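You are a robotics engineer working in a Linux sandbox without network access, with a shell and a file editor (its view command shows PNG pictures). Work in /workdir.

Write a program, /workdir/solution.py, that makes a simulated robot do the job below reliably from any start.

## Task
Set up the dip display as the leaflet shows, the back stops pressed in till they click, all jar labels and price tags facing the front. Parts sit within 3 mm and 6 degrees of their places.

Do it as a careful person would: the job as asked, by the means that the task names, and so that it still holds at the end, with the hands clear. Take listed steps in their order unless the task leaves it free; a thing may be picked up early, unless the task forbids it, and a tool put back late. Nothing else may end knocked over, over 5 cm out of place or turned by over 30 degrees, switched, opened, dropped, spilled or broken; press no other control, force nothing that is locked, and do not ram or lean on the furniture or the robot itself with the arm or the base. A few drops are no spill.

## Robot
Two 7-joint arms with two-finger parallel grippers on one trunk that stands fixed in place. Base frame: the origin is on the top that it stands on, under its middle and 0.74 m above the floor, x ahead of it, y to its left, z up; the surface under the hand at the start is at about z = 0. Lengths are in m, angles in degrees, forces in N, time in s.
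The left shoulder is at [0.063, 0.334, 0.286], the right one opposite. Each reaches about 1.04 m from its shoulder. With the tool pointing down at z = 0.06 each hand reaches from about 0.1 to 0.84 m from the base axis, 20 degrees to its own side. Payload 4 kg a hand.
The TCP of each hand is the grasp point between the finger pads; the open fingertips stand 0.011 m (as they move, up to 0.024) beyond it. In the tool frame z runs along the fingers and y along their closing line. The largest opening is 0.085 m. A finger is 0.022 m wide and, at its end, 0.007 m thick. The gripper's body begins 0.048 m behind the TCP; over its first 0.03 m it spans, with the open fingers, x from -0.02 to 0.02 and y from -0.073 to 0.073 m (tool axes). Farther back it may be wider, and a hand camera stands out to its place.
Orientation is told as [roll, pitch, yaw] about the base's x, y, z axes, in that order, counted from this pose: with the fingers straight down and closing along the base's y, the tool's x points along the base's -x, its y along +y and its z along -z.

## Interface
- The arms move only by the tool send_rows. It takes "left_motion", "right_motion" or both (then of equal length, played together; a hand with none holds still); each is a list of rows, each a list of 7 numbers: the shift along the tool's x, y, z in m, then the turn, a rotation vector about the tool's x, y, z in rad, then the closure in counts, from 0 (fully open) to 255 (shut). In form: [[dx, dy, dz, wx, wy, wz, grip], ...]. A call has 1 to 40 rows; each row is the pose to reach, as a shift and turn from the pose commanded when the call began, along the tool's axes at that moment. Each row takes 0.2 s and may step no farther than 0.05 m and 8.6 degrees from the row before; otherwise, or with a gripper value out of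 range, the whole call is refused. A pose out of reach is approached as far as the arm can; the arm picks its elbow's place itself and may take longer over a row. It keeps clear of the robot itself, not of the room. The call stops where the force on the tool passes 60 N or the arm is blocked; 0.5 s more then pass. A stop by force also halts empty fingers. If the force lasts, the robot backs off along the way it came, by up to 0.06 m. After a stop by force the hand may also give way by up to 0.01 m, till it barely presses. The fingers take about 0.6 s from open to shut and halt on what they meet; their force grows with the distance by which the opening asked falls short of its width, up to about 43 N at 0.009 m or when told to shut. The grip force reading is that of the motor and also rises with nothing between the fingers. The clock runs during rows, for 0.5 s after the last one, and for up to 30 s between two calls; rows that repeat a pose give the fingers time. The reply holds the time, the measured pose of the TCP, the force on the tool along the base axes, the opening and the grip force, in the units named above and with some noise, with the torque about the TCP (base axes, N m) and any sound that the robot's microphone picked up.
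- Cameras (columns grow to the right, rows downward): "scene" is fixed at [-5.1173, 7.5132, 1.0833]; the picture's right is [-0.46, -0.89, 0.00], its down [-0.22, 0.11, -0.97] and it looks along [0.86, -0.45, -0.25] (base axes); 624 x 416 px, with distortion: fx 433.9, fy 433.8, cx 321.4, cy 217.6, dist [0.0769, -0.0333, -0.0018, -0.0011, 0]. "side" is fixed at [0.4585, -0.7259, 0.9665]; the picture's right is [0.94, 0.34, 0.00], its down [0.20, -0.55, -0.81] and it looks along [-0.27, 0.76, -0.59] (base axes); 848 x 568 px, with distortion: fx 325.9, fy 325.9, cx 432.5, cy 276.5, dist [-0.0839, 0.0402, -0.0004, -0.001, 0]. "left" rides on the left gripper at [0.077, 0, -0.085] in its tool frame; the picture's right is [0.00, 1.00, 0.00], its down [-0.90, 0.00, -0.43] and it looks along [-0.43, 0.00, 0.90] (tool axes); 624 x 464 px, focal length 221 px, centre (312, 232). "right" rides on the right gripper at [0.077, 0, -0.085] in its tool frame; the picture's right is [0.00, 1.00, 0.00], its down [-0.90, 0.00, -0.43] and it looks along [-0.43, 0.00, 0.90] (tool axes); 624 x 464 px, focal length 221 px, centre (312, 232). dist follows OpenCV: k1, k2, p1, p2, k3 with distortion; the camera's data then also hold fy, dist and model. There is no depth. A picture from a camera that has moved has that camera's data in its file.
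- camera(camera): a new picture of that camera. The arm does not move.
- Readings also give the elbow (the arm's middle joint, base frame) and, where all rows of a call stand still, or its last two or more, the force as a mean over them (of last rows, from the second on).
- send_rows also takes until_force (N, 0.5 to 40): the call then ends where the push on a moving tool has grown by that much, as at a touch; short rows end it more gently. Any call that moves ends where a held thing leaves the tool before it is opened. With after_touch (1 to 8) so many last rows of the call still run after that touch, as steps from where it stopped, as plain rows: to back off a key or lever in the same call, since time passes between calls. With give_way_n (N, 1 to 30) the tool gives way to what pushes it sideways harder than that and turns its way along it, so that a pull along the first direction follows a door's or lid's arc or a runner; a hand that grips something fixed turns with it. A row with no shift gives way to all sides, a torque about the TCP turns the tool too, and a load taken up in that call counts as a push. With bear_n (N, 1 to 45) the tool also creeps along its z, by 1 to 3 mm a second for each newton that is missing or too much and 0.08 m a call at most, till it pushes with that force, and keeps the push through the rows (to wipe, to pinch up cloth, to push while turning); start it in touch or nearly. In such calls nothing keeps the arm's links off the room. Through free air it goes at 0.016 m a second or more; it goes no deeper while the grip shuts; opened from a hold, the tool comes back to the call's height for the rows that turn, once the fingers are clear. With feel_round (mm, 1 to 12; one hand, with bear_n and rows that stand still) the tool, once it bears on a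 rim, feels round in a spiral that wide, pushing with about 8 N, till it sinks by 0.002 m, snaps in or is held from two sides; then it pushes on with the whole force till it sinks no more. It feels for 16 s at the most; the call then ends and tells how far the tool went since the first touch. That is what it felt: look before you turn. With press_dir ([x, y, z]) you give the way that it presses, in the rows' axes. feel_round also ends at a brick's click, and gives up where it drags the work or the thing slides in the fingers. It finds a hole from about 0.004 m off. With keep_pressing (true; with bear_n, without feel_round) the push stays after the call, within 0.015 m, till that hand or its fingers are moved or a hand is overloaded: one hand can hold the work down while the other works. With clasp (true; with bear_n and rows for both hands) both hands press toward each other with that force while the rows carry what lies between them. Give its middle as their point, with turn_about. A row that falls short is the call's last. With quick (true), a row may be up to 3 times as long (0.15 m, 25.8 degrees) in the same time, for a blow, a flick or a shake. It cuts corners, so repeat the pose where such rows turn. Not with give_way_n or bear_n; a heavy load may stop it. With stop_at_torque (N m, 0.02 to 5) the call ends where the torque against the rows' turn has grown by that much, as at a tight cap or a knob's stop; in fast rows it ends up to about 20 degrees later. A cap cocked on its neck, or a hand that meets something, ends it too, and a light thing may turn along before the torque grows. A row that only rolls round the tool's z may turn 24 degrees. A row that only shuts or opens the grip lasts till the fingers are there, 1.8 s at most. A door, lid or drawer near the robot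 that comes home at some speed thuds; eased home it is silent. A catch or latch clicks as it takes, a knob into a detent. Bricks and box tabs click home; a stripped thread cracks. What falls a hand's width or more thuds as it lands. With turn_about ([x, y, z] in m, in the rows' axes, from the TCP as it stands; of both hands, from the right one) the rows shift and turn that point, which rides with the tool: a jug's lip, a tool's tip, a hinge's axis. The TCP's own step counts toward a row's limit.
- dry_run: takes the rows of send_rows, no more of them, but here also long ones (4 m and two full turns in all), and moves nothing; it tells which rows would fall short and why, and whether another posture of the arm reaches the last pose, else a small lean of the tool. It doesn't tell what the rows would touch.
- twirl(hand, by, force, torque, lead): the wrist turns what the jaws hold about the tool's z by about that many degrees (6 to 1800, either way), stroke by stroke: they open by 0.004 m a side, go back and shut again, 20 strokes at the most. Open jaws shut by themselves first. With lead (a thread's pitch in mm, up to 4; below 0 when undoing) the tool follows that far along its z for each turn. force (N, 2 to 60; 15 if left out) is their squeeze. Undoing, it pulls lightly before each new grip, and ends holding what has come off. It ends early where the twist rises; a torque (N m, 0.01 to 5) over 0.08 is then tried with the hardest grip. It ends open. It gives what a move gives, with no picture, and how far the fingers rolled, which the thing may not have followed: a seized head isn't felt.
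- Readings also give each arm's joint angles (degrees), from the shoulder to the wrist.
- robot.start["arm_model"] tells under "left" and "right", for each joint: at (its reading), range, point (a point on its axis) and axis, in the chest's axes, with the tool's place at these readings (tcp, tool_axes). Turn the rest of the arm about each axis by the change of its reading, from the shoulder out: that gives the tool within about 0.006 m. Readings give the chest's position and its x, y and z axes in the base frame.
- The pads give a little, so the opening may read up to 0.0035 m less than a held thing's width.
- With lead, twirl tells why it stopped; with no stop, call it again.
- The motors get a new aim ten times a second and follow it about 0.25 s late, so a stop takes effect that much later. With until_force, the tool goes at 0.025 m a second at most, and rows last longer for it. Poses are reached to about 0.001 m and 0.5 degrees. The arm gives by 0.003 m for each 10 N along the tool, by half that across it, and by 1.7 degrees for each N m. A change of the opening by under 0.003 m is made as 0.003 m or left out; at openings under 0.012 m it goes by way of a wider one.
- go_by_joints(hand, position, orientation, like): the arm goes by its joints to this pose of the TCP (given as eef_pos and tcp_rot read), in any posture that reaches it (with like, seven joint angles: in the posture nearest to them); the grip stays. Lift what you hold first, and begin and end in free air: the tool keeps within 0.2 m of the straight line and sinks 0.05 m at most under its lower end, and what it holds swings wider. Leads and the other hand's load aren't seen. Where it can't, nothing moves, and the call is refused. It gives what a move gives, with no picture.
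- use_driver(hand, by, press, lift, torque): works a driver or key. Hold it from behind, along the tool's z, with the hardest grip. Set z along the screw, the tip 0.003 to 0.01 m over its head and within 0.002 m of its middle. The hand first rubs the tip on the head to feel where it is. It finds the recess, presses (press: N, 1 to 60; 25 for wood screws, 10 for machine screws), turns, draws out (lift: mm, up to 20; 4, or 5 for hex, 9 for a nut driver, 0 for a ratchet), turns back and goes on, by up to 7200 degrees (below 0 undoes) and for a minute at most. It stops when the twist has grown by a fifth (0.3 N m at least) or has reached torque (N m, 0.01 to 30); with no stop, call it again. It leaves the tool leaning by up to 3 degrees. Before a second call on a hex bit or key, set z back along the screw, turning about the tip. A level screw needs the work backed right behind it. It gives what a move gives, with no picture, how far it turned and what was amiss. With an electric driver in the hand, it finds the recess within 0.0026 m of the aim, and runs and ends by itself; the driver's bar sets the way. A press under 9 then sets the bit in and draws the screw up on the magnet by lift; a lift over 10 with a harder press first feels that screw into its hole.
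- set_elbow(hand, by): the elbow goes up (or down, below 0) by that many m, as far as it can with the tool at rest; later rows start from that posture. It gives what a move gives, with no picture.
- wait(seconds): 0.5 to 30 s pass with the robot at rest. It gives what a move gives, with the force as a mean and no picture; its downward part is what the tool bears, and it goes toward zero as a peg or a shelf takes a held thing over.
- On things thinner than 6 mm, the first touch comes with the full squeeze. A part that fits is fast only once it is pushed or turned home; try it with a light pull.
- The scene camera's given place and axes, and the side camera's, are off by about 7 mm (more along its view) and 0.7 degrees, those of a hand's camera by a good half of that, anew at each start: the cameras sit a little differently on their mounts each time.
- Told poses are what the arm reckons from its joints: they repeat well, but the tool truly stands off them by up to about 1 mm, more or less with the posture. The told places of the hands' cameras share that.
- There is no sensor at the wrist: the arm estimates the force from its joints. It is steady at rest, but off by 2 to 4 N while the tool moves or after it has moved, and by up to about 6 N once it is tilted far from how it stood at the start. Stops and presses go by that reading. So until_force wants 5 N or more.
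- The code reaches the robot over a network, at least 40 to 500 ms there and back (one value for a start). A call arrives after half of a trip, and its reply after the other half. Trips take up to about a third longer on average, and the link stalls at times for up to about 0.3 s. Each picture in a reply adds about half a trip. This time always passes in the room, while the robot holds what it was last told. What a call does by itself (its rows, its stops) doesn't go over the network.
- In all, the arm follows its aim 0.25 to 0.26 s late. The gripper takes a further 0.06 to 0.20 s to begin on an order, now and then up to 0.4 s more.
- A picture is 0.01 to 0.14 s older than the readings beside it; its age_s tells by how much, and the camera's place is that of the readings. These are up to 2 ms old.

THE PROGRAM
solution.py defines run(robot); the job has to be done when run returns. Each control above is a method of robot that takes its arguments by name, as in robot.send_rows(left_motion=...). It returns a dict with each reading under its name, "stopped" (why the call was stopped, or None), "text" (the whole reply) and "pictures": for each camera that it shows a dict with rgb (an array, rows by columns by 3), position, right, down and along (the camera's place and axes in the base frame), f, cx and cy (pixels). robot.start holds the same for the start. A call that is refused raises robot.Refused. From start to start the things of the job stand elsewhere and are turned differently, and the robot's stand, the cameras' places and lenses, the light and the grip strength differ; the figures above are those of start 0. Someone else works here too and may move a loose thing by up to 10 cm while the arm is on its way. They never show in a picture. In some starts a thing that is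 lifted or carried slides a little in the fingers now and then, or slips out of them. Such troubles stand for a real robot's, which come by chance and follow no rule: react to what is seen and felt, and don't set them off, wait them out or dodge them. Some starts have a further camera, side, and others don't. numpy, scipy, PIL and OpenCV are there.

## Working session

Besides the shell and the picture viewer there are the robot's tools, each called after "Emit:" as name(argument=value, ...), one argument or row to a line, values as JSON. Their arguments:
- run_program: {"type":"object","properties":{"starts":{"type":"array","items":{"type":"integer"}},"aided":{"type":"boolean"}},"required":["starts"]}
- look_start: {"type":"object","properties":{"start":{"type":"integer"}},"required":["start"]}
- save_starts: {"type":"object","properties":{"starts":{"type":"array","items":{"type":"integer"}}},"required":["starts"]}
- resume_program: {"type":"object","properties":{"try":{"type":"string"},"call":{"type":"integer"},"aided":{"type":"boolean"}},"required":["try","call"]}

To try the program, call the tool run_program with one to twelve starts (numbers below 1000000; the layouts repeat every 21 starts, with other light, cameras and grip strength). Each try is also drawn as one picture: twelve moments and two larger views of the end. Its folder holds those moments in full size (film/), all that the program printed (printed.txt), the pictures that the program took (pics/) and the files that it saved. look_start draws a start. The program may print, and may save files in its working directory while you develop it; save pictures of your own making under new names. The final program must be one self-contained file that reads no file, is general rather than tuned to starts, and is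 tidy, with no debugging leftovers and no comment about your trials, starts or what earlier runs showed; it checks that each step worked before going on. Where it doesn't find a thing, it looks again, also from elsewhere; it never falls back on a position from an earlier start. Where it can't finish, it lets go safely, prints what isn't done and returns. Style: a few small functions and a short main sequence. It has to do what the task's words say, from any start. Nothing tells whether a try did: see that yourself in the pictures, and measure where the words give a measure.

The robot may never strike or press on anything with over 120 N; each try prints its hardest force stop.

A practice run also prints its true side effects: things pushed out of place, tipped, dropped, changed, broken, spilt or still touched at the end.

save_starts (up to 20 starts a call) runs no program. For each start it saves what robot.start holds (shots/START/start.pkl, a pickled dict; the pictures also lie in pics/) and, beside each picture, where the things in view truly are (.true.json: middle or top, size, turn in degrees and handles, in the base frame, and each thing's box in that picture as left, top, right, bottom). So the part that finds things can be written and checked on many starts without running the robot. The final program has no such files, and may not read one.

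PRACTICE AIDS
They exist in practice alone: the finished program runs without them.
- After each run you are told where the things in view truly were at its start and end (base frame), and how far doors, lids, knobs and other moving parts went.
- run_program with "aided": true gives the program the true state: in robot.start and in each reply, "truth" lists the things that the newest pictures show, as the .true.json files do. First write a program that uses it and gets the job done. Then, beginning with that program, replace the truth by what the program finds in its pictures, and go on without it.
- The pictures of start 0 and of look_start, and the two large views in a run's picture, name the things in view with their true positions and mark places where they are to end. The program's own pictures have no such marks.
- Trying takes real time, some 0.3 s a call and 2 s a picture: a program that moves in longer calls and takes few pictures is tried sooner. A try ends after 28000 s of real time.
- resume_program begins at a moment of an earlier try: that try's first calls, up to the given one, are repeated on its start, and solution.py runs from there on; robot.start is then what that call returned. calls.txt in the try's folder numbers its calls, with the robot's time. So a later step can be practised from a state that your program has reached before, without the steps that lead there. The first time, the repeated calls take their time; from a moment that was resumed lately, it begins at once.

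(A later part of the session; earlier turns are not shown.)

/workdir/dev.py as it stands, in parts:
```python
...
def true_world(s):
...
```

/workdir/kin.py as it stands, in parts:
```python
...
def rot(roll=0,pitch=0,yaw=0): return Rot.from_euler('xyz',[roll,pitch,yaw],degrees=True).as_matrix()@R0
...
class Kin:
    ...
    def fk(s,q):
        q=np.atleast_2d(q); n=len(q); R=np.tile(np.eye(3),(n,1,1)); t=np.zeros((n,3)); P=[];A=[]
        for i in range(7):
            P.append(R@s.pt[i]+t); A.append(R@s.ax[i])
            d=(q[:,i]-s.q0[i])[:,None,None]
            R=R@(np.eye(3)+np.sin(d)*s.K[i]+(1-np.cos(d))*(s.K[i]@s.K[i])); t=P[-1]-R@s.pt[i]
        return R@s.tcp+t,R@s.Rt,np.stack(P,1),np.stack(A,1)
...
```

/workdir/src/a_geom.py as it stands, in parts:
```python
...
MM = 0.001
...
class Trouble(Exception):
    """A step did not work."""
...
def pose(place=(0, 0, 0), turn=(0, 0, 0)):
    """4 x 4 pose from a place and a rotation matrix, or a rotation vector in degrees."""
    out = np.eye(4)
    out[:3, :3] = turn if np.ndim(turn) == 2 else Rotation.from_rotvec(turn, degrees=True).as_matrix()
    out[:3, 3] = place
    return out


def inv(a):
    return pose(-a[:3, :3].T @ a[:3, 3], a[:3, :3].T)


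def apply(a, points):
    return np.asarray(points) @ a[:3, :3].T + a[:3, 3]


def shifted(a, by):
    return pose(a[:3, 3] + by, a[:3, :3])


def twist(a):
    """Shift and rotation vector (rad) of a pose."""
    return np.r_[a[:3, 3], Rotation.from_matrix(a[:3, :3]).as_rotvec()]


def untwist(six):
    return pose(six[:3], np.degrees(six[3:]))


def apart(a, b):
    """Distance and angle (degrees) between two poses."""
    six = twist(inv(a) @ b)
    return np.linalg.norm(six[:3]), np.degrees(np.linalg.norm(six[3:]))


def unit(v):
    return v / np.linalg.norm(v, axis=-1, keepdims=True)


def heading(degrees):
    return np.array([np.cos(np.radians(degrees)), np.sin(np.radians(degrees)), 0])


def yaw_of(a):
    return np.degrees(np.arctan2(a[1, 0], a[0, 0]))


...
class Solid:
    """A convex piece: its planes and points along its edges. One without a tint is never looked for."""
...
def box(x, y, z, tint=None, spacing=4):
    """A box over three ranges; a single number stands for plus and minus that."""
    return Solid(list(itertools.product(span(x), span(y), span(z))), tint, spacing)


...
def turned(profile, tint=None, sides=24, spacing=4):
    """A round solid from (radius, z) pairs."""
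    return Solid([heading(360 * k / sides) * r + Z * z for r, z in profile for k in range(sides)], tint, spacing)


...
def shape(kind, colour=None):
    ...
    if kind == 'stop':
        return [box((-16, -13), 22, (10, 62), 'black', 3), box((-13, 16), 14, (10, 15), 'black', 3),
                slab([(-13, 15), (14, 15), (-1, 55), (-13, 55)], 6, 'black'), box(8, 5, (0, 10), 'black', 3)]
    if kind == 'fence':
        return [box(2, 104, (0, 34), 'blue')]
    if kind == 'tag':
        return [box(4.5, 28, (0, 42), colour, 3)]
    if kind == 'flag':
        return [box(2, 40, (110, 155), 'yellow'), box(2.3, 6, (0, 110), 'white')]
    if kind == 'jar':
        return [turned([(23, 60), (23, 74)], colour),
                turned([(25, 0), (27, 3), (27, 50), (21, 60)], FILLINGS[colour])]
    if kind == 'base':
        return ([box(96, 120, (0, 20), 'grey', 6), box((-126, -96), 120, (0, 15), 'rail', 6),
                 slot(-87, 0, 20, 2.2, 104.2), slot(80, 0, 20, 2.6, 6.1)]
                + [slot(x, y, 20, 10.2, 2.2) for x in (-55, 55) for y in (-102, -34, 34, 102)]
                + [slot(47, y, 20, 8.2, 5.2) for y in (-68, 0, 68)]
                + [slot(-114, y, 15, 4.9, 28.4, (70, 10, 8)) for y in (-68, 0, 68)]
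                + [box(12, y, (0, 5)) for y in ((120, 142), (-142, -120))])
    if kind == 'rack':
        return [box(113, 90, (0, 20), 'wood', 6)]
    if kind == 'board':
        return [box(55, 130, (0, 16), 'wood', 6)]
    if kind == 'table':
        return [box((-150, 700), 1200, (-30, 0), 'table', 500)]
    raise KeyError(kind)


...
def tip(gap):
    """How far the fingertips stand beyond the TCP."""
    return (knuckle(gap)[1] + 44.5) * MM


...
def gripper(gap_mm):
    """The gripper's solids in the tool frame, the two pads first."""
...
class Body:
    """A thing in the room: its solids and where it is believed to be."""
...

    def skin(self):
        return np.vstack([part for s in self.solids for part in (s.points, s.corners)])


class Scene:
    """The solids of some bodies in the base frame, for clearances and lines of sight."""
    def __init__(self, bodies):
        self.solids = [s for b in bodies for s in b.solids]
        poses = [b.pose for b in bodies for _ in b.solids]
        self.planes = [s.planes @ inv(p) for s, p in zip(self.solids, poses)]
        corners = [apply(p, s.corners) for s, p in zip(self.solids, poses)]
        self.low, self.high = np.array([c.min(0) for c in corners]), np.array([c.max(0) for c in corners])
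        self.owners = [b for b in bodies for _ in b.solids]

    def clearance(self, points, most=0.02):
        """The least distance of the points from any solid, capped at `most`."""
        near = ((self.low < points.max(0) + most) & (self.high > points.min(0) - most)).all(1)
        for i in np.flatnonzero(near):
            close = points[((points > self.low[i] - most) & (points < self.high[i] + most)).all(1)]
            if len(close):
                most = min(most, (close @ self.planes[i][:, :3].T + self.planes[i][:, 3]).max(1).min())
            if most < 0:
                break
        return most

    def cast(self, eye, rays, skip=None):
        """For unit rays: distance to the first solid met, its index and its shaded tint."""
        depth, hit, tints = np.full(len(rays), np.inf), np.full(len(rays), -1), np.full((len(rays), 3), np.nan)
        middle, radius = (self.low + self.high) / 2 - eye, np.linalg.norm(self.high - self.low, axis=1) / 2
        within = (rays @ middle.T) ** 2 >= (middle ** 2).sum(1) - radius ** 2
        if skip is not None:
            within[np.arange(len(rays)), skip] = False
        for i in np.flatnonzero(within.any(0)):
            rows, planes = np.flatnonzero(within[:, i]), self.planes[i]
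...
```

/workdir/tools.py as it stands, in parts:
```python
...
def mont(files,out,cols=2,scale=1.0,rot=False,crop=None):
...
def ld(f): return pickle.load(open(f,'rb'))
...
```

```bash
cd /workdir && python - <<'EOF'
import re
s=open('src/a_geom.py').read()
s=s.replace("[box(2, 40, (110, 155), 'yellow'), box(2.3, 6, (0, 110), 'white')]","[box(2, 40, (105, 155), 'yellow'), box(2.3, 6, (0, 105), 'white')]")
s=s.replace("box(113, 90, (0, 20), 'wood', 6)","box(115, 90, (0, 20), 'wood', 6)")
s=s.replace("""    raise KeyError(kind)
""","""    if kind == 'backdrop':
        leaflet = [(200, 0), (460, 0), (460, 290), (335, 290)]
        return [box((245, 460), 900, (0, 135), None, 500), box((450, 500), 900, (0, 900), None, 500),
                Solid([(x, y, z) for x, z in leaflet for y in (-260, 260)], None, 500)]
    if kind == 'trunk':
        mast = [(x + a, b, z) for x, z in ((0, 0), (-170, 800)) for a in (-40, 30) for b in (-25, 25)]
        return [turned([(58, 0), (58, 50)], None, 12, 20), Solid(mast, None, 20)]
    if kind == 'column':
        return [turned([(62, -286), (62, 55)], None, 12, 20)]
    if kind == 'link':
        return [turned([(50, -40), (50, 420)], None, 8, 30)]
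    raise KeyError(kind)
""")
s=s.replace("""
    def skin(self):
        return np.vstack([part for s in self.solids for part in (s.points, s.corners)])
""","""
    def at(self, where):
        return Body(self.kind, where, self.colour, self.solids)
""")
s=s.replace("""        self.owners = [b for b in bodies for _ in b.solids]

    def clearance(self, points, most=0.02):
""","""        self.owners = [b for b in bodies for _ in b.solids]
        self.skin = np.vstack(corners + [apply(p, s.points) for s, p in zip(self.solids, poses)])

    def distance(self, points, most):
""")
s=s.replace("""        return most

    def cast(""","""        return most

    def clearance(self, moving, where, most=0.02):
        \"\"\"The gap between these solids and those of another scene at a pose, capped at `most`.\"\"\"
        skin = apply(where, moving.skin)
        most = self.distance(skin, most)
        near = self.skin[((self.skin > skin.min(0) - most) & (self.skin < skin.max(0) + most)).all(1)]
        return moving.distance(apply(inv(where), near), most) if len(near) and most > 0 else most

    def cast(""")
s=s.replace("""def yaw_of(a):
""","""def angle(a, b):
    return np.degrees(np.arccos(np.clip(unit(a) @ unit(b), -1, 1)))


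def frame(place, z, y):
    \"\"\"The pose with this z axis and its y axis as near to `y` as can be.\"\"\"
    z = unit(z)
    x = unit(np.cross(y, z))
    return pose(place, np.stack([x, np.cross(z, x), z], 1))


def yaw_of(a):
""")
open('src/a_geom.py','w').write(s)
EOF
git init -q . 2>/dev/null; mv src/b_see.py src/c_see.py
cat > src/b_arm.py <<'EOF'


# ---------------------------------------------------------------- arms

DOWN = np.diag([1., -1, -1])
LENS = frame([0.077, 0, -0.085], np.array([-0.4307, 0, 0.9025]), np.array([-0.9025, 0, -0.4307]))
WIDEST = 0.085


@functools.cache
def bare_hand(gap_mm):
    return Scene([Body('hand', pose(), solids=gripper(gap_mm))])


class Arm:
    """One arm: its readings, what it can reach, and its moves."""

    def __init__(self, robot, name):
        model = robot.start['arm_model'][name]
        points = np.vstack([model['point'], model['tcp']]) + robot.start['chest position']
        self.robot, self.name, self.sense = robot, name, np.sign(model['axis'][0][2])
        self.shoulder = np.r_[points[0, :2], points[1, 2]]
        self.upper, self.fore, self.length = (np.linalg.norm(points[i] - points[i + 2]) for i in (1, 3, 5))
        self.rest = self.unchart([70 * np.sign(self.shoulder[1]), 0.36, 0.34, 0, 0, 0])
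        self.mount, self.closure, self.held, self.grasp = np.eye(4), 0, None, None
        self.read(robot.start)

    def read(self, reply):
        turn = Rotation.from_euler('xyz', reply[f'{self.name}_tcp_rot'], degrees=True).as_matrix()
        self.pose = pose(reply[f'{self.name}_eef_pos'], turn @ np.diag([-1., 1, -1]))
        self.gap, self.joints = reply[f'{self.name}_finger_gap'], reply[f'{self.name}_joint angles']
        self.force, self.elbow = np.array(reply[f'{self.name}_ft_force']), np.array(reply[f'{self.name}_elbow'])
        if self.held:
            self.held.pose = self.pose @ inv(self.grasp)
        return reply

    def wrist(self, tool):
        return tool[:3, 3] - self.length * tool[:3, 2]

    def bodies(self):
        """The hand and the two long links, as they stand now."""
        links = [Body('link', frame(a, b - a, np.cross(b - a, [0.1, 0.2, 1])))
                 for a, b in ((self.shoulder, self.elbow), (self.elbow, self.wrist(self.pose)))]
        return [Body('hand', self.pose, solids=gripper(round(self.gap / MM)))] + links

    def load(self):
        """The hand with what it holds, in the tool frame."""
        hand = Body('hand', pose(), solids=gripper(round(self.gap / MM)))
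        return Scene([hand] + ([self.held.at(inv(self.grasp))] if self.held else []))

    def chart(self, tool):
        """A tool pose as the wrist's bearing and distance, the TCP's height, and the tool's lean and spin."""
        out = self.wrist(tool) - self.shoulder
        bearing = np.degrees(np.arctan2(out[1], out[0]))
        local = pose(turn=-Z * bearing) @ tool
        lean = np.cross(-Z, local[:3, 2])
        lean *= angle(-Z, local[:3, 2]) / max(np.linalg.norm(lean), 1e-9)
        return np.array([bearing, np.hypot(*out[:2]), tool[2, 3], *lean[:2], yaw_of(pose(turn=-lean) @ local)])

    def unchart(self, chart):
        bearing, radius, height, lean_x, lean_y, spin = chart
        tool = pose(turn=Z * bearing) @ pose(turn=[lean_x, lean_y, 0]) @ pose(turn=Z * spin) @ pose(turn=DOWN)
        tool[:3, 3] = self.shoulder + heading(bearing) * radius + self.length * tool[:3, 2]
        tool[2, 3] = height
        return tool

    def posture(self, tool):
        """Joint angles and elbow place for a tool pose with the elbow up; None if it is out of reach."""
        out = self.wrist(tool) - self.shoulder
        far = np.linalg.norm(out)
        if not 0.265 < far < 0.715:
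            return None
        bend = np.degrees(np.arccos((far ** 2 - self.upper ** 2 - self.fore ** 2) / (2 * self.upper * self.fore)))
        lift = np.degrees(np.arccos((far ** 2 + self.upper ** 2 - self.fore ** 2) / (2 * self.upper * far)))
        bearing, tilt = np.degrees(np.arctan2(out[1], out[0])), angle(out, Z) - lift
        hand = (pose(turn=-Y * (tilt + bend)) @ pose(turn=-Z * bearing) @ tool)[:3, :3]
        roll, flex, spin = np.degrees(np.arctan2(hand[1, 2], hand[0, 2])), angle(hand[:, 2], Z), \
            np.degrees(np.arctan2(-hand[2, 1], hand[2, 0]))
        elbow = self.shoulder + self.upper * (np.sin(np.radians(tilt)) * heading(bearing) + np.cos(np.radians(tilt)) * Z)
        return [self.sense * bearing, tilt, 0, bend, -self.sense * roll, flex, -self.sense * spin], elbow

    def strain(self, tool):
        """How awkward a tool pose is: about 0 if easy, inf if out of reach."""
        posture = self.posture(tool)
        if posture is None:
            return np.inf
        _, _, _, bend, roll, flex, spin = np.abs(posture[0])
        over = np.array([(bend - 125) / 18, (40 - bend) / 20, (flex - 95) / 17, (30 - flex) / 30, (roll - 60) / 60,
                         (spin - 125) / 42, (abs(self.chart(tool)[5]) - 125) / 42]).clip(0)
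        return np.inf if over.max() > 1 else (over ** 2).sum()

    def links_clear(self, tool, scene):
        """Whether the elbow and the forearm keep off the scene."""
        posture = self.posture(tool)
        return posture is None or scene.distance(np.linspace(posture[1], self.wrist(tool), 8), 0.07) > 0.06

    def rows(self, path):
        return [[*twist(inv(self.pose) @ p).tolist(), self.closure] for p in path]

    def can_follow(self, path):
        reply = self.robot.dry_run(**{f'{self.name}_motion': self.rows(path)})
        return 'fall short' not in reply['text']

    def can_reach(self, tool):
        reply = self.robot.dry_run(**{f'{self.name}_motion': self.rows([tool])})
        return 'no clear posture' not in reply['text']

    def send(self, path, **options):
        return self.read(self.robot.send_rows(**{f'{self.name}_motion': self.rows(path)}, **options))

    def line(self, goal, step=0.04):
        """Poses along the straight way to a goal, as far apart as rows may be."""
        far, turn = apart(self.pose, goal)
        n = int(np.ceil(max(far / step, turn / 8, 0.5)))
        return [self.pose @ untwist(twist(inv(self.pose) @ goal) * k / n) for k in range(1, n + 1)]

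    def move(self, goal, step=0.04):
        self.follow(self.line(goal, step))

    def follow(self, path):
        for first in range(0, len(path), 20):
            piece = path[first:first + 20]
            reply = self.send(piece)
            far, turn = apart(self.pose, piece[-1])
            if reply['stopped'] or far > 0.008 or turn > 3:
                raise Trouble(f'the {self.name} hand did not get through: {reply["stopped"] or "out of reach"}')

    def settle(self, goal):
        """Move to a goal and take out what the arm falls short."""
        for _ in range(3):
            self.move(goal)
            far, turn = apart(self.pose, goal)
            if far < 0.00025 and turn < 0.2:
                break

    def probe(self, goal, force):
        """Go slowly toward a goal till the tool meets this force; True if it did."""
        return bool(self.send(self.line(goal, 0.005)[-40:], until_force=force)['stopped'])

    def fingers(self, gap):
        self.closure = int(np.clip(round(255 * (1 - gap / WIDEST)), 0, 255))
        self.send([self.pose] * 2)

    def arc(self, start, goal):
        """Poses from start to goal round the shoulder, turning the way that the last joint allows."""
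        a, b = self.chart(start), self.chart(goal)
        wound = self.sense * (self.joints[6] + self.joints[4] * np.cos(np.radians(self.joints[5])))
        a[5] += 360 * round((wound - a[5]) / 360)
        fine = [self.unchart(c) for c in np.linspace(a, b, 9)]
        n = int(np.ceil(8 * max(max(apart(p, q) / np.array([0.035, 7])) for p, q in zip(fine, fine[1:])) + 1e-6))
        return [self.unchart(c) for c in np.linspace(a, b, n + 1)]

    def travel(self, goal, scene):
        """Rise, cross over at the least height that clears the scene, and come down to the goal."""
        load = self.load()
        ends = min(scene.clearance(load, p, 0.015) for p in (self.pose, goal))
        for height in min(self.pose[2, 3], goal[2, 3]) + np.r_[0:0.2:0.025, 0.2:0.41:0.05]:
            start, end = (shifted(p, Z * max(0, height - p[2, 3])) for p in (self.pose, goal))
            path = self.arc(start, end)
            margin = 0.015 if len(path) > 2 else ends - MM
            if all(scene.clearance(load, p) >= margin and self.links_clear(p, scene) for p in path):
                if self.can_follow(path[::len(path) // 30 + 1] + [end, goal]):
                    if start[2, 3] > self.pose[2, 3] + MM:
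                        self.move(start)
                    self.follow(path[1:])
                    if end[2, 3] > goal[2, 3] + MM:
                        self.move(goal)
                    return
                break
        self.swing(goal)

    def swing(self, goal):
        """Change the arm's posture high above the table, then come down to the goal."""
        high = 0.36 if self.held else 0.3
        self.move(shifted(self.pose, Z * max(0, high - 0.06 - self.pose[2, 3])))
        above = next((p for p in (shifted(goal, Z * max(0, h - goal[2, 3])) for h in (high, 0.25, 0.2))
                      if self.posture(p)), None)
        if above is None:
            raise Trouble(f'the {self.name} hand finds no way')
        turn = Rotation.from_matrix(above[:3, :3] @ np.diag([-1., 1, -1])).as_euler('xyz', degrees=True)
        try:
            self.read(self.robot.go_by_joints(hand=self.name, position=above[:3, 3].tolist(), orientation=turn.tolist(),
                                              like=[float(q) for q in self.posture(above)[0]]))
        except self.robot.Refused as why:
            raise Trouble(f'the {self.name} hand finds no way: {why}')
        self.move(goal)
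EOF
cat > t2.py <<'EOF'
from dev import *
import kin
st=ld('shots/0/start.pkl'); R=types.SimpleNamespace(start=st)
rng=np.random.default_rng(0)
for n in ('left','right'):
    a=Arm(R,n); K=kin.Kin(st,n); print(n,a.sense,a.shoulder,a.upper,a.fore,a.length,a.chart(a.pose),a.joints,a.rest[:3,3])
    for i in range(6):
        c=np.array([rng.uniform(-80,80),rng.uniform(.3,.6),rng.uniform(0,.3),*rng.uniform(-40,40,2),rng.uniform(-170,170)])
        T=a.unchart(c); assert np.allclose(a.chart(T),c)
        q=a.posture(T)
        if q is None: continue
        p,Rr,P,_=K.fk(np.radians(q[0])); print(np.round(q[0]),apart(T,pose(p[0],Rr[0])),P[0,3]-q[1],a.strain(T))
EOF
python t2.py
```

```text
left -1.0 [0.0601 0.33   0.2858] 0.4208588361909489 0.31437197712264364 0.3095000161550884 [  4.1652   0.4309   0.3463   0.      -0.     175.7348] [37.0, 23.3, 63.2, 81.4, -20.7, 87.8, -154.9] [0.1832 0.6683 0.34  ]
[-22.  53.   0. 119. -51.  51. -92.] (np.float64(0.0013040414502565301), np.float64(0.012070526339382852)) [-0.002   0.005  -0.0001] 0.13334489077805173
[-17.  42.   0.  89.  34.  79. 153.] (np.float64(0.0013070229957424506), np.float64(0.008512541406766867)) [-0.0016  0.0052 -0.0001] inf
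[-57.  14.   0. 124. -26.  74.   0.] (np.float64(0.0014191774131497008), np.float64(0.013068495791205633)) [-0.0045  0.003  -0.0001] 0.0
[ 32.  49.   0. 111. -45.  45. -11.] (np.float64(0.0013835365046817826), np.float64(0.01253429963855012)) [ 0.0029  0.0046 -0.0001] 0.0
[-18.  19.   0.  99.  38.  81. -64.] (np.float64(0.0013425582137711928), np.float64(0.008664961629582007)) [-0.0017  0.0052 -0.0001] 0.0
[-30.  39.   0. 112.  32.  35.  37.] (np.float64(0.0013820104322635155), np.float64(0.011185557597239604)) [-0.0027  0.0047 -0.0001] 0.0
right 1.0 [ 0.0601 -0.33    0.2858] 0.42080885209320396 0.31441211808707376 0.309500032310176 [ 45.822    0.4534   0.326    0.      -0.     134.178 ] [44.8, 19.9, -1.3, 78.6, 0.4, 81.6, 133.9] [ 0.1832 -0.6683  0.34  ]
[ -2.  37.   0.  60.  11.  89. -61.] (np.float64(0.0013563492001119042), np.float64(0.007764890495813473)) [-0.0002 -0.0053  0.    ] 0.0
[ 15.  35.   0. 114. -79.  31. 112.] (np.float64(0.0010482881726690723), np.float64(0.006101960876979781)) [ 0.0014 -0.0051  0.    ] 0.09928213380172533
[ -67.   39.    0.   76.   20.   97. -153.] (np.float64(0.0013682403365953106), np.float64(0.008826562004379247)) [-0.0049 -0.0021  0.    ] 0.8206565964068534
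[-26.  25.   0. 123. -71.  25. -88.] (np.float64(0.0011173577969274579), np.float64(0.004906936123007023)) [-0.0024 -0.0048  0.    ] 0.48687195430316826
[-15.  38.   0. 123. -65.   7. 122.] (np.float64(0.0011438639940625625), np.float64(0.002832608846294112)) [-0.0014 -0.0051  0.    ] 0.5928457609458887
[-48.  51.   0.  75.  34.  70. 129.] (np.float64(0.0013473027583252926), np.float64(0.0072996637061011884)) [-0.004  -0.0035  0.    ] 0.2408980527315211
```

```bash
cd /workdir && python - <<'EOF'
s=open('src/a_geom.py').read()
s=s.replace("Rotation.from_rotvec(turn, degrees=True).as_matrix()","cv2.Rodrigues(np.radians(np.array(turn, float)))[0]")
s=s.replace("Rotation.from_matrix(a[:3, :3]).as_rotvec()]","cv2.Rodrigues(a[:3, :3].copy())[0].ravel()]")
s=s.replace("""    return np.degrees(np.arccos(np.clip(unit(a) @ unit(b), -1, 1)))""","""    return np.degrees(np.arccos(max(-1, min(1, a @ b / np.sqrt((a @ a) * (b @ b))))))""")
open('src/a_geom.py','w').write(s)
EOF
cat > src/d_plan.py <<'EOF'


# ---------------------------------------------------------------- grasps

# Ways to pinch each kind: closing axis, width, points between the pads, their distance from the fingertips, cost.
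PINCHES = dict(
    divider=[(Y, 4, [(0, 0, 32)], 10, 0), (Y, 4, [(x, 0, 34) for x in (-30, 30)], 10, 1),
             (Y, 4, [(x, 0, 34) for x in (-55, 55)], 10, 2.5), (Z, 40, [(x, 0, 32) for x in (-28, 0, 28)], 1, 2)],
    fence=[(X, 4, [(0, 0, 26)], 9, 0), (X, 4, [(0, y, 28) for y in (0, -68, 68)], 8, 2.5),
           (Z, 34, [(0, y, 17) for y in (-45, 0, 45)], 1, 2)],
    stop=[(Y, 12, [(1, 0, 36)], 10, 0), (Y, 12, [(2, 0, 42)], 8, 1), (Y, 44, [(-14.5, 0, 45)], 0.5, 4),
          (X, 3, [(-14.5, y, 52) for y in (-20, 20)], 8, 4), (X, 26, [(-3, 0, 25)], 4, 8)],
    tag=[(X, 9, [(0, 0, 32)], 8, 0), (X, 9, [(0, 0, 37)], 5, 1), (X, 9, [(0, y, 36) for y in (-12, 12)], 6, 1.5),
         (X, 9, [(0, y, 36) for y in (-22, 22)], 6, 2.5), (Y, 56, [(0, 0, 38)], 3, 2), (Y, 56, [(0, 0, 24)], 0.5, 3),
         (Z, 42, [(0, y, 21) for y in (-14, 0, 14)], 3, 3)],
    flag=[(X, 4, [(0, 0, 130)], 10, 0), (X, 4, [(0, y, 135) for y in (-25, 25)], 10, 2),
          (Y, 12, [(0, 0, z) for z in (50, 75)], 1, 3)],
    jar=[(heading(a), w, [(0, 0, z)], depth, cost) for a in range(0, 180, 15)
         for w, z, depth, cost in ((46, 67, 6.5, 0), (54, 35, 10, 3))])
SLACK, BACK = 0.010, 0.045


class Grasp:
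    """A tool pose in a part's frame, with the width between the fingers."""

    def __init__(self, where, width, cost):
        self.pose, self.width, self.cost = where, width, cost
        self.opening = max(width + SLACK, 0.016)

    def hand(self, opened=True):
        return bare_hand(round((self.opening if opened else self.width) / MM))


@functools.cache
def grasps(kind):
    out = []
    for closing, width, points, depth, cost in PINCHES[kind]:
        for point, lean, side in itertools.product(points, range(0, 360, 15), (-1, 1)):
            along = apply(pose(turn=closing * lean), X if closing[2] else -Z)
            place = np.array(point) * MM + along * (depth * MM - tip(width * MM))
            out.append(Grasp(frame(place, along, side * closing), width * MM, cost))
    return out


def backed(tool, by=BACK):
    return shifted(tool, -by * tool[:3, 2])


def effort(arm, grasp, where):
    """The cost of a grasp on a part at a pose, as far as the arm goes."""
    tool = where @ grasp.pose
    lean = angle(tool[:3, 2], -Z)
    return np.inf if lean > 70 else (lean / 25) ** 2 + 2 * arm.strain(tool)


def tightness(arm, grasp, part, where, scene):
    """The cost of the narrowest gap while the hand comes to or leaves a part at a pose; inf if it can't."""
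    tool = where @ grasp.pose
    hovers = backed(tool), shifted(tool, Z * 0.03), shifted(tool, Z * 0.09)
    if max(map(arm.strain, hovers)) == np.inf or not arm.links_clear(tool, scene):
        return np.inf
    opened = [backed(tool, by) for by in (0, 0.015, 0.03, BACK)] + [shifted(hovers[0], Z * 0.04)]
    itself = Scene([part.at(where)])
    ways = ([(itself, grasp.hand(), p) for p in opened[:2]] + [(scene, grasp.hand(), p) for p in opened]
            + [(scene, grasp.hand(False), p) for p in hovers[1:]])
    least = 0.005
    for others, hand, place in ways:
        gap = others.clearance(hand, place, least)
        least = least if others is itself and gap > MM else gap
        if least < MM:
            return np.inf
    return 2 * (1 - least / 0.005) ** 2


def choices(arms, part, ends, most, banned=()):
    """The best few (cost, arm, grasp) that suit a part at each (pose, scene) of `ends`."""
    cheap = [(g.cost + sum(effort(arm, g, where) for where, _ in ends), arm, g) for arm in arms for g in grasps(part.kind)
             if (arm, g) not in banned]
    found = []
    for cost, arm, grasp in sorted((c for c in cheap if c[0] < np.inf), key=lambda c: c[0]):
        if len(found) >= most and cost > found[most - 1][0]:
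            break
        for where, scene in ends:
            cost = cost + tightness(arm, grasp, part, where, scene) if cost < np.inf else cost
        if cost < np.inf:
            found = sorted(found + [(cost, arm, grasp)], key=lambda c: c[0])
    return found[:most]
EOF
cat >> dev.py <<'EOF'
LANES=dict(red=68,yellow=0,green=-68)
def goals(W):
    g=lambda k,c=None:[b for b in W if b.kind==k and (c is None or b.colour==c)]
    B=g('base')[0].pose; at=lambda x,y,z:B@pose(np.array([x,y,z])*MM)
    out=[(b,at(0,y,8)) for b,y in zip(g('divider'),(-102,-34,34,102))]
    out+=[(b,at(47,y,10)) for b,y in zip(g('stop'),(68,0,-68))]+[(g('fence')[0],at(-87,0,6))]
    for k,x in enumerate((1.5,-55.5)): out+=[(g('jar',c)[k],at(x,y,20)) for c,y in LANES.items()]
    out+=[(g('tag',c)[0],at(-114,y,4)) for c,y in LANES.items()]+[(g('flag')[0],at(80,0,5))]
    return out
def arms_of(s):
    R=types.SimpleNamespace(start=ld(f'/workdir/shots/{s}/start.pkl')); return [Arm(R,n) for n in ('left','right')]
def fixed(W,arms):
    B=[b for b in W if b.kind=='base'][0]
    return [Body('backdrop',B.pose),Body('trunk',pose())]+[Body('column',pose(a.shoulder)) for a in arms]
EOF
cat > t3.py <<'EOF'
from dev import *
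import time
for s in map(int,sys.argv[1:]):
    W=true_world(s); arms=arms_of(s); W+=fixed(W,arms); t=time.time(); line=[]
    for b,goal in goals(W):
        sc=Scene([o for o in W if o is not b])
        c=choices(arms,b,[(b.pose,sc),(goal,sc)],1)
        if c:
            cost,a,g=c[0]; T=goal@g.pose
            line.append('%s:%s %.1f(w%d l%d)'%(b.kind[:3],a.name[0],cost,g.width*1000,angle(T[:3,2],-Z)))
        else:
            p=choices(arms,b,[(b.pose,sc)],1); q=choices(arms,b,[(goal,sc)],1)
            line.append('%s:NONE[%s|%s]'%(b.kind[:3],p and '%s %.1f'%(p[0][1].name[0],p[0][0]),q and '%s %.1f w%d'%(q[0][1].name[0],q[0][0],q[0][2].width*1000)))
        b.pose=goal
    print(s,'%.0fs'%(time.time()-t),' '.join(line),flush=True)
EOF
export OMP_NUM_THREADS=1; (python t3.py 0 2 5 7 12 13 > o1.txt &  python t3.py 1 10 14 18 9 16 > o2.txt; wait); cat o1.txt o2.txt
```

```text
0 5s div:r 0.0(w4 l0) div:r 0.7(w4 l14) div:l 1.0(w4 l14) div:l 1.0(w4 l14) sto:l 0.2(w12 l0) sto:l 0.0(w12 l0) sto:l 6.2(w3 l14) fen:l 3.2(w4 l0) jar:r 0.0(w46 l0) jar:l 0.7(w46 l14) jar:l 0.0(w46 l0) jar:r 0.2(w46 l0) jar:r 0.0(w46 l0) jar:l 0.0(w46 l0) tag:r 3.8(w9 l14) tag:NONE[l 0.0|[]] tag:NONE[l 0.3|l 3.4 w9] fla:l 0.0(w4 l0)
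2 4s div:l 0.7(w4 l14) div:l 0.7(w4 l14) div:l 0.8(w4 l14) div:l 0.9(w4 l14) sto:r 0.2(w12 l0) sto:l 0.4(w12 l0) sto:l 6.4(w3 l0) fen:l 5.3(w4 l14) jar:r 0.0(w46 l0) jar:r 0.3(w46 l0) jar:r 0.0(w46 l0) jar:r 0.0(w46 l0) jar:r 0.0(w46 l0) jar:r 0.0(w46 l0) tag:r 3.3(w56 l0) tag:NONE[l 0.0|[]] tag:NONE[l 0.3|l 3.4 w9] fla:l 0.0(w4 l0)
5 4s div:l 1.1(w4 l14) div:l 1.5(w4 l14) div:l 2.0(w4 l14) div:l 2.0(w4 l14) sto:r 0.0(w12 l0) sto:r 0.3(w12 l0) sto:r 5.9(w3 l14) fen:NONE[l 0.8|r 2.5 w4] jar:r 0.0(w46 l0) jar:r 0.3(w46 l0) jar:r 0.0(w46 l0) jar:r 0.0(w46 l0) jar:r 0.0(w46 l0) jar:r 0.0(w46 l0) tag:NONE[r 0.0|[]] tag:NONE[l 0.0|[]] tag:NONE[l 0.3|l 3.5 w9] fla:l 0.2(w4 l0)
7 3s div:r 0.7(w4 l14) div:r 0.6(w4 l0) div:r 0.0(w4 l0) div:r 0.0(w4 l0) sto:r 2.6(w12 l14) sto:r 2.3(w12 l14) sto:NONE[r 5.6|l 0.0 w12] fen:r 2.3(w4 l0) jar:r 0.0(w46 l0) jar:r 0.0(w46 l0) jar:r 0.4(w46 l0) jar:r 0.6(w46 l0) jar:r 0.3(w46 l0) jar:l 0.7(w46 l14) tag:l 6.1(w9 l14) tag:NONE[l 0.4|[]] tag:NONE[l 1.4|l 3.5 w9] fla:r 0.1(w4 l0)
12 3s div:l 0.0(w4 l0) div:l 0.3(w4 l0) div:r 0.7(w4 l14) div:r 0.2(w4 l0) sto:r 2.6(w12 l14) sto:r 1.8(w12 l14) sto:r 8.2(w3 l0) fen:r 3.8(w4 l14) jar:r 0.1(w46 l0) jar:r 0.7(w46 l14) jar:r 0.7(w46 l14) jar:r 0.7(w46 l14) jar:r 2.2(w46 l14) jar:r 1.7(w46 l14) tag:NONE[r 1.6|l 2.0 w56] tag:NONE[r 1.4|[]] tag:NONE[r 0.8|[]] fla:r 0.0(w4 l0)
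13 4s div:l 1.4(w4 l14) div:l 1.6(w4 l14) div:l 2.0(w4 l14) div:l 2.0(w4 l14) sto:r 0.0(w12 l0) sto:r 0.7(w12 l0) sto:r 6.1(w3 l14) fen:NONE[l 0.5|r 2.5 w4] jar:r 0.0(w46 l0) jar:r 0.7(w46 l14) jar:r 0.0(w46 l0) jar:r 0.0(w46 l0) jar:r 0.0(w46 l0) jar:r 0.0(w46 l0) tag:NONE[r 0.0|[]] tag:NONE[l 0.0|[]] tag:NONE[l 0.3|l 3.5 w9] fla:l 0.2(w4 l0)
1 3s div:r 2.0(w4 l14) div:l 0.0(w4 l0) div:l 0.1(w4 l0) div:l 0.6(w4 l0) sto:r 5.2(w12 l29) sto:r 2.9(w12 l14) sto:NONE[r 5.0|l 0.0 w12] fen:l 3.9(w4 l0) jar:r 1.5(w46 l14) jar:r 1.2(w46 l14) jar:r 5.9(w46 l14) jar:r 1.4(w46 l14) jar:l 2.9(w46 l30) jar:l 3.1(w46 l29) tag:NONE[r 1.7|l 2.0 w56] tag:NONE[r 1.5|[]] tag:NONE[r 0.8|[]] fla:r 0.2(w4 l0)
10 2s div:r 2.0(w4 l14) div:l 0.0(w4 l0) div:l 0.0(w4 l0) div:l 0.2(w4 l0) sto:r 2.0(w12 l14) sto:r 1.8(w12 l14) sto:NONE[r 5.0|l 0.0 w12] fen:l 3.6(w4 l0) jar:r 0.8(w46 l14) jar:r 1.2(w46 l14) jar:r 1.6(w46 l14) jar:r 1.4(w46 l14) jar:l 2.9(w46 l30) jar:l 3.1(w46 l29) tag:NONE[l 1.4|l 2.0 w56] tag:NONE[r 1.6|[]] tag:NONE[r 1.0|[]] fla:r 0.2(w4 l0)
14 3s div:r 2.0(w4 l14) div:l 0.0(w4 l0) div:l 0.2(w4 l0) div:l 0.6(w4 l0) sto:NONE[r 5.9|l 0.0 w12] sto:NONE[r 5.0|l 0.0 w12] sto:NONE[r 5.0|l 0.0 w12] fen:NONE[r 0.3|l 2.5 w4] jar:r 0.8(w46 l14) jar:r 1.2(w46 l14) jar:r 4.0(w46 l29) jar:r 1.4(w46 l14) jar:l 2.9(w46 l30) jar:l 3.1(w46 l29) tag:NONE[r 1.6|l 2.0 w56] tag:NONE[r 1.4|[]] tag:NONE[r 0.7|[]] fla:r 0.2(w4 l0)
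18 2s div:r 2.1(w4 l14) div:l 0.0(w4 l0) div:l 0.0(w4 l0) div:l 0.2(w4 l0) sto:r 4.9(w12 l29) sto:r 2.8(w12 l14) sto:NONE[r 5.0|l 0.0 w12] fen:l 4.1(w4 l0) jar:r 1.2(w46 l14) jar:r 1.2(w46 l14) jar:r 1.7(w46 l14) jar:r 1.4(w46 l14) jar:l 2.9(w46 l30) jar:l 3.1(w46 l29) tag:NONE[r 1.8|l 2.0 w56] tag:NONE[r 1.6|[]] tag:NONE[r 1.0|[]] fla:r 0.2(w4 l0)
9 4s div:l 0.7(w4 l14) div:l 0.7(w4 l14) div:l 0.8(w4 l14) div:l 0.9(w4 l14) sto:r 0.0(w12 l0) sto:l 0.4(w12 l0) sto:r 6.2(w3 l14) fen:l 3.8(w4 l14) jar:r 0.0(w46 l0) jar:r 0.5(w46 l0) jar:r 0.0(w46 l0) jar:r 0.2(w46 l0) jar:r 0.0(w46 l0) jar:r 0.0(w46 l0) tag:r 3.1(w56 l0) tag:NONE[l 0.0|[]] tag:NONE[l 0.3|l 3.4 w9] fla:l 0.0(w4 l0)
16 4s div:l 1.5(w4 l14) div:l 1.8(w4 l14) div:l 2.1(w4 l14) div:l 2.0(w4 l14) sto:r 0.0(w12 l0) sto:r 0.1(w12 l0) sto:r 5.9(w3 l14) fen:NONE[l 1.0|r 2.5 w4] jar:r 0.0(w46 l0) jar:r 0.3(w46 l0) jar:r 0.0(w46 l0) jar:r 0.0(w46 l0) jar:r 0.0(w46 l0) jar:r 0.0(w46 l0) tag:NONE[r 0.0|[]] tag:NONE[l 0.1|[]] tag:NONE[l 0.3|l 3.5 w9] fla:l 0.2(w4 l0)
```

```bash
cd /workdir && cat > t4.py <<'EOF'
from dev import *
def dense(gap):
    out=[]
    for s in gripper(gap):
        c=s.corners; h=ConvexHull(c); w=np.random.default_rng(0).dirichlet([.3,.3,.3],60)
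        out+= [s.points,c]+[w@c[t] for t in h.simplices]
    return np.vstack(out)
def jd(P,cx,cy):
    r=np.hypot(P[:,0]-cx,P[:,1]-cy); z=P[:,2]-20
    def bx(R,z1): return np.hypot(np.maximum(r-R,0),np.maximum(z-z1,0))+np.minimum(np.maximum(r-R,z-z1),0)
    return min(bx(27,56).min(),bx(23,74).min())
D={g:dense(g) for g in (9,13)}
for zt in (36,42,47):
  print('tip z',zt)
  for lean in (0,10,15,20,25,30,35,40,45):
    line=[]
    for off in (0,8,14,18,22,26,30):
        a=apply(pose(turn=-X*lean),-Z); r=[]
        for g in (9,13):
            T=frame(np.array([-114,off,zt])*MM-a*tip(0.009),a,X); P=apply(T,D[g])*1000; P=P[P[:,2]<125]
            r.append(min(jd(P,-55.5,y) for y in (0,68,136)))
        line.append('%4.1f/%4.1f'%tuple(r))
    print('%3d'%lean,'  '.join(line))
EOF
python t4.py; python - <<'EOF'
from dev import *
mont(['runs/005_start0/leaf14.png'],'m1.png',1,7,rot=True,crop=(255,100,400,220))
mont(['runs/006_start0/tag_side0.png','runs/006_start0/tag_side1.png','runs/006_start0/tag_side2.png','runs/006_start0/stop_side1.png'],'m2.png',2,1.5,rot=False)
EOF
```

```text
tip z 36
  0 -3.0/-4.1  -3.6/-4.1  -3.3/-4.2  -2.9/-3.7  -2.9/-2.7  -1.5/-2.4   0.4/-0.3
 10 -3.4/-4.0  -2.4/-3.8  -1.4/-1.8  -0.0/-1.2   2.3/ 1.3   0.5/ 0.0  -1.5/-2.5
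 15 -3.1/-4.2  -1.3/-2.4   0.3/-0.6   1.0/ 0.2  -1.4/-1.5  -2.0/-3.2  -4.5/-4.8
 20 -1.8/-3.5  -0.3/-1.2  -1.0/-1.0  -3.0/-3.0  -4.6/-4.2  -4.8/-6.1  -6.5/-7.4
 25 -1.8/-2.2  -1.6/-1.9  -4.7/-4.5  -6.4/-6.4  -7.6/-7.4  -7.7/-8.3  -7.7/-9.0
 30 -1.7/-2.0  -5.5/-6.1  -8.3/-8.0  -8.9/-9.7  -10.0/-10.7  -10.0/-10.9  -9.6/-10.2
 35 -6.1/-6.4  -9.7/-9.6  -11.6/-12.0  -11.9/-12.0  -11.8/-12.0  -10.8/-11.7  -9.0/-10.1
 40 -10.7/-10.8  -13.3/-13.8  -14.2/-14.4  -13.6/-13.8  -11.1/-11.8  -9.1/-10.1  -8.9/-9.2
 45 -14.7/-15.2  -16.8/-16.7  -14.3/-14.8  -13.4/-13.1  -12.1/-12.6  -11.1/-11.5  -9.9/-10.7
tip z 42
  0 -1.3/-1.8  -0.7/-2.4  -0.7/-2.4  -0.7/-1.9  -0.2/-1.0   1.1/-0.1   3.4/ 2.0
 10 -0.6/-1.7  -0.2/-1.7   1.0/-0.4   2.2/ 1.4   4.4/ 3.2   2.9/ 2.1   0.6/ 0.1
 15 -0.7/-1.8   0.6/-0.8   2.6/ 1.7   4.1/ 3.2   1.3/ 1.0  -0.6/-1.1  -2.0/-2.1
 20  0.0/-1.6   1.9/ 0.9   1.9/ 1.8   0.4/-0.7  -1.7/-2.2  -3.1/-3.7  -3.9/-4.6
 25  0.6/-0.7   1.3/ 0.6  -1.7/-1.5  -2.6/-3.8  -4.7/-4.6  -4.8/-6.2  -5.7/-6.6
 30  0.9/ 0.6  -2.3/-3.2  -5.2/-4.9  -5.2/-6.3  -6.6/-7.9  -7.4/-7.9  -7.2/-7.9
 35 -3.4/-3.2  -6.4/-6.4  -8.0/-8.8  -9.1/-8.8  -9.1/-9.0  -8.9/-8.8  -7.5/-8.2
 40 -7.4/-7.8  -10.0/-10.4  -10.8/-11.7  -10.8/-12.0  -10.4/-10.9  -9.1/-9.8  -6.8/-7.6
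 45 -11.1/-11.9  -13.1/-13.9  -13.1/-13.9  -11.3/-11.9  -9.3/-10.4  -7.6/-8.0  -7.7/-7.8
tip z 47
  0  1.1/-0.3   1.1/-0.3   0.9/-0.3   1.3/-0.2   2.1/ 0.7   3.5/ 2.1   5.5/ 4.1
 10  1.2/-0.3   2.0/ 0.8   3.1/ 1.7   4.6/ 3.0   6.5/ 5.1   5.6/ 4.6   3.4/ 2.3
 15  1.7/-0.1   2.8/ 1.5   4.8/ 3.3   6.7/ 5.3   4.1/ 3.5   2.4/ 1.0   0.2/-0.4
 20  2.0/ 0.5   4.1/ 2.5   4.8/ 4.2   2.5/ 1.7   0.3/ 0.3  -0.2/-1.4  -1.5/-2.7
 25  2.6/ 1.0   4.1/ 4.0   0.4/ 0.5  -0.9/-1.4  -2.1/-2.6  -2.8/-3.1  -3.0/-4.4
 30  3.6/ 2.1  -0.2/-0.1  -2.6/-2.9  -3.1/-4.5  -4.7/-5.3  -5.0/-5.9  -5.0/-5.9
 35 -0.6/-1.0  -4.0/-3.8  -4.8/-6.1  -6.3/-6.6  -6.9/-7.3  -6.9/-7.4  -6.2/-6.6
 40 -4.7/-4.7  -7.3/-7.6  -8.3/-8.1  -8.3/-8.9  -8.3/-8.9  -7.4/-8.2  -5.7/-7.1
 45 -8.1/-9.0  -10.5/-10.7  -10.6/-11.6  -10.5/-11.2  -9.3/-9.3  -7.1/-8.0  -4.8/-6.3
```

View /workdir/m1.png

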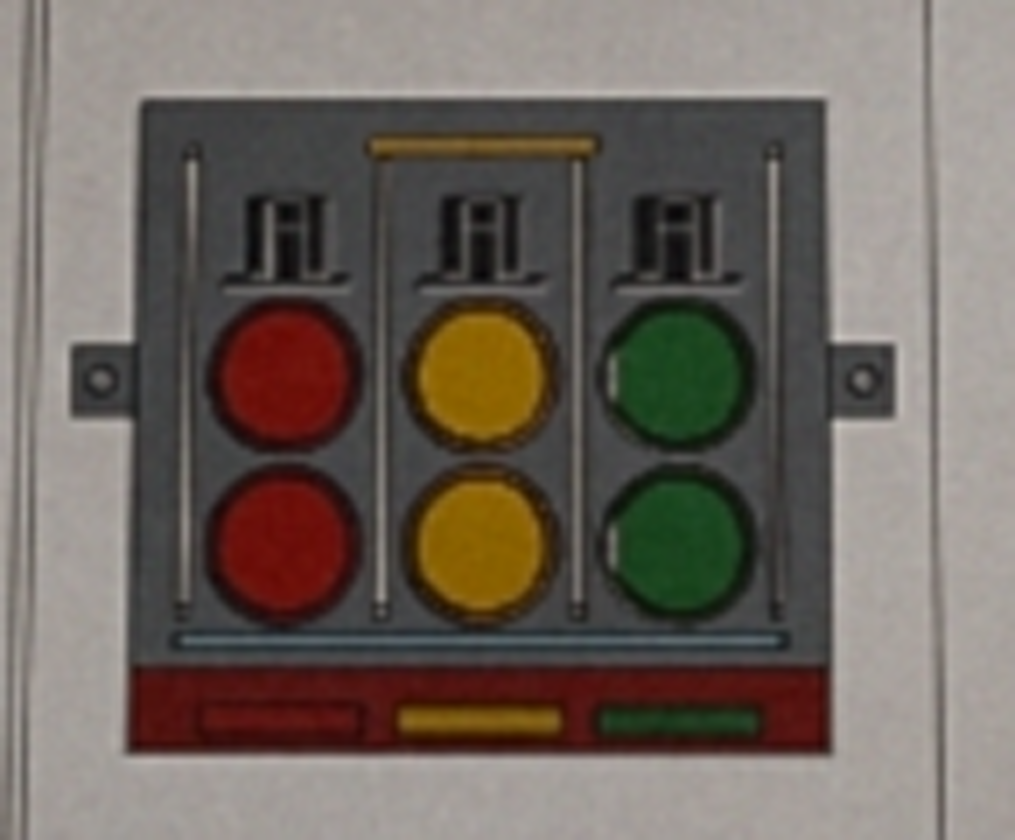

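```bash
cd /workdir && cat > t5.py <<'EOF'
from dev import *
import re
from kin import rot
for l in open('runs/007_start18/printed.txt'):
    w=l.split()
    if w[0] not in('face','edge'): continue
    m=re.search(r'row 3: the arm would meet the (\w+).*?short by ([\d.]+)',l)
    ok='every row' in l
    if not m and not ok: continue
    s=float(m.group(2)) if m else 0
    if w[0]=='face':
        yaw=-90 if w[1]=='+y' else 90; lane,off,lean=map(float,w[2:5]); R=Rotation.from_euler('x',-lean,degrees=True).as_matrix()@rot(0,0,yaw)
        p=np.array([0.126,lane+off,0.042])-R[:,2]*0.018+s*unit(np.array([1,1,0])); g=9
    else:
        yaw=180 if w[1]=='+x' else 0; lane,lean=map(float,w[2:4]); R=Rotation.from_euler('y',lean,degrees=True).as_matrix()@rot(0,0,yaw)
        p=np.array([0.126,lane,0.042])-R[:,2]*0.012+s*X; g=55
    ds=[]
    for so in gripper(g):
        P=apply(pose(p,R),np.vstack([so.points,so.corners])); d=np.hypot(P[:,0]-0.06,P[:,1]+0.33)+np.maximum(P[:,2]-0.34,0); ds.append((d.min(),P[d.argmin(),2]))
    k=np.argmin([d[0] for d in ds])
    if m or ds[k][0]<0.075: print(' '.join(w[:5]).replace('left',''),m.group(1) if m else 'OK',s,'-> r=%.1f z=%.0f solid %d'%(ds[k][0]*1000,ds[k][1]*1000,k))
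EOF
python t5.py
```

```text
face +y -0.318 0 0 robot 0.055 -> r=54.4 z=127 solid 4
face +y -0.318 0 10 robot 0.043 -> r=53.8 z=128 solid 4
face +y -0.318 0 20 robot 0.029 -> r=52.6 z=122 solid 4
face +y -0.318 0 30 robot 0.019 -> r=53.5 z=102 solid 4
face +y -0.318 0 40 robot 0.015 -> r=56.6 z=85 solid 4
face +y -0.318 0 50 robot 0.01 -> r=56.5 z=78 solid 3
face +y -0.318 0.022 0 other 0.035 -> r=51.9 z=127 solid 4
face +y -0.318 0.022 10 robot 0.021 -> r=50.8 z=170 solid 12
face +y -0.318 0.022 20 robot 0.009 -> r=53.7 z=105 solid 4
face +y -0.318 0.022 30 OK 0 -> r=52.9 z=85 solid 4
face +y -0.318 0.022 40 OK 0 -> r=55.9 z=46 solid 2
face +y -0.318 0.022 50 OK 0 -> r=56.3 z=47 solid 2
face +y -0.25 0 0 OK 0 -> r=48.4 z=198 solid 12
face +y -0.25 0 10 OK 0 -> r=62.2 z=148 solid 13
face +y -0.25 0.022 0 OK 0 -> r=65.1 z=144 solid 13
face -y -0.318 0 0 robot 0.055 -> r=54.4 z=127 solid 9
face -y -0.318 0 10 other 0.052 -> r=56.8 z=256 solid 14
face -y -0.318 0 20 other 0.04 -> r=49.9 z=215 solid 14
face -y -0.318 0 30 other 0.021 -> r=45.8 z=217 solid 14
face -y -0.318 0 40 robot 0.015 -> r=56.6 z=85 solid 9
face -y -0.318 0 50 robot 0.01 -> r=56.5 z=78 solid 8
face -y -0.318 0.022 0 robot 0.053 -> r=57.5 z=250 solid 14
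face -y -0.318 0.022 10 other 0.044 -> r=51.7 z=207 solid 14
face -y -0.318 0.022 20 other 0.025 -> r=44.7 z=215 solid 14
face -y -0.318 0.022 30 robot 0.004 -> r=45.8 z=217 solid 14
face -y -0.318 0.022 40 OK 0 -> r=52.7 z=173 solid 16
face -y -0.318 0.022 50 OK 0 -> r=56.3 z=47 solid 7
face -y -0.25 0 0 robot 0.034 -> r=48.0 z=244 solid 14
face -y -0.25 0 10 robot 0.012 -> r=42.4 z=207 solid 14
face -y -0.25 0 20 OK 0 -> r=52.2 z=189 solid 16
face -y -0.25 0 30 OK 0 -> r=68.3 z=170 solid 16
face -y -0.25 0.022 0 robot 0.018 -> r=44.2 z=244 solid 14
face -y -0.25 0.022 10 OK 0 -> r=49.1 z=207 solid 14
face -y -0.25 0.022 20 OK 0 -> r=66.6 z=189 solid 16
edge +x -0.318 0  robot 0.046 -> r=56.1 z=182 solid 13
edge +x -0.318 10  robot 0.029 -> r=56.0 z=142 solid 13
edge +x -0.25 0  other 0.004 -> r=49.7 z=163 solid 12
edge +x -0.25 10 every OK 0 -> r=61.9 z=164 solid 12
edge +x -0.25 20 every OK 0 -> r=70.0 z=38 solid 1
edge +x -0.25 30 every OK 0 -> r=69.6 z=40 solid 1
edge +x -0.25 40 every OK 0 -> r=69.6 z=43 solid 1
edge -x -0.318 0  robot 0.09 -> r=57.0 z=156 solid 16
edge -x -0.318 10  robot 0.069 -> r=57.3 z=171 solid 16
edge -x -0.25 0  robot 0.048 -> r=44.7 z=194 solid 14
edge -x -0.25 10  other 0.019 -> r=43.3 z=202 solid 14
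edge -x -0.25 20 every OK 0 -> r=49.8 z=209 solid 14
edge -x -0.25 30 every OK 0 -> r=67.9 z=165 solid 16
edge -x -0.25 40 every OK 0 -> r=69.6 z=43 solid 0
```

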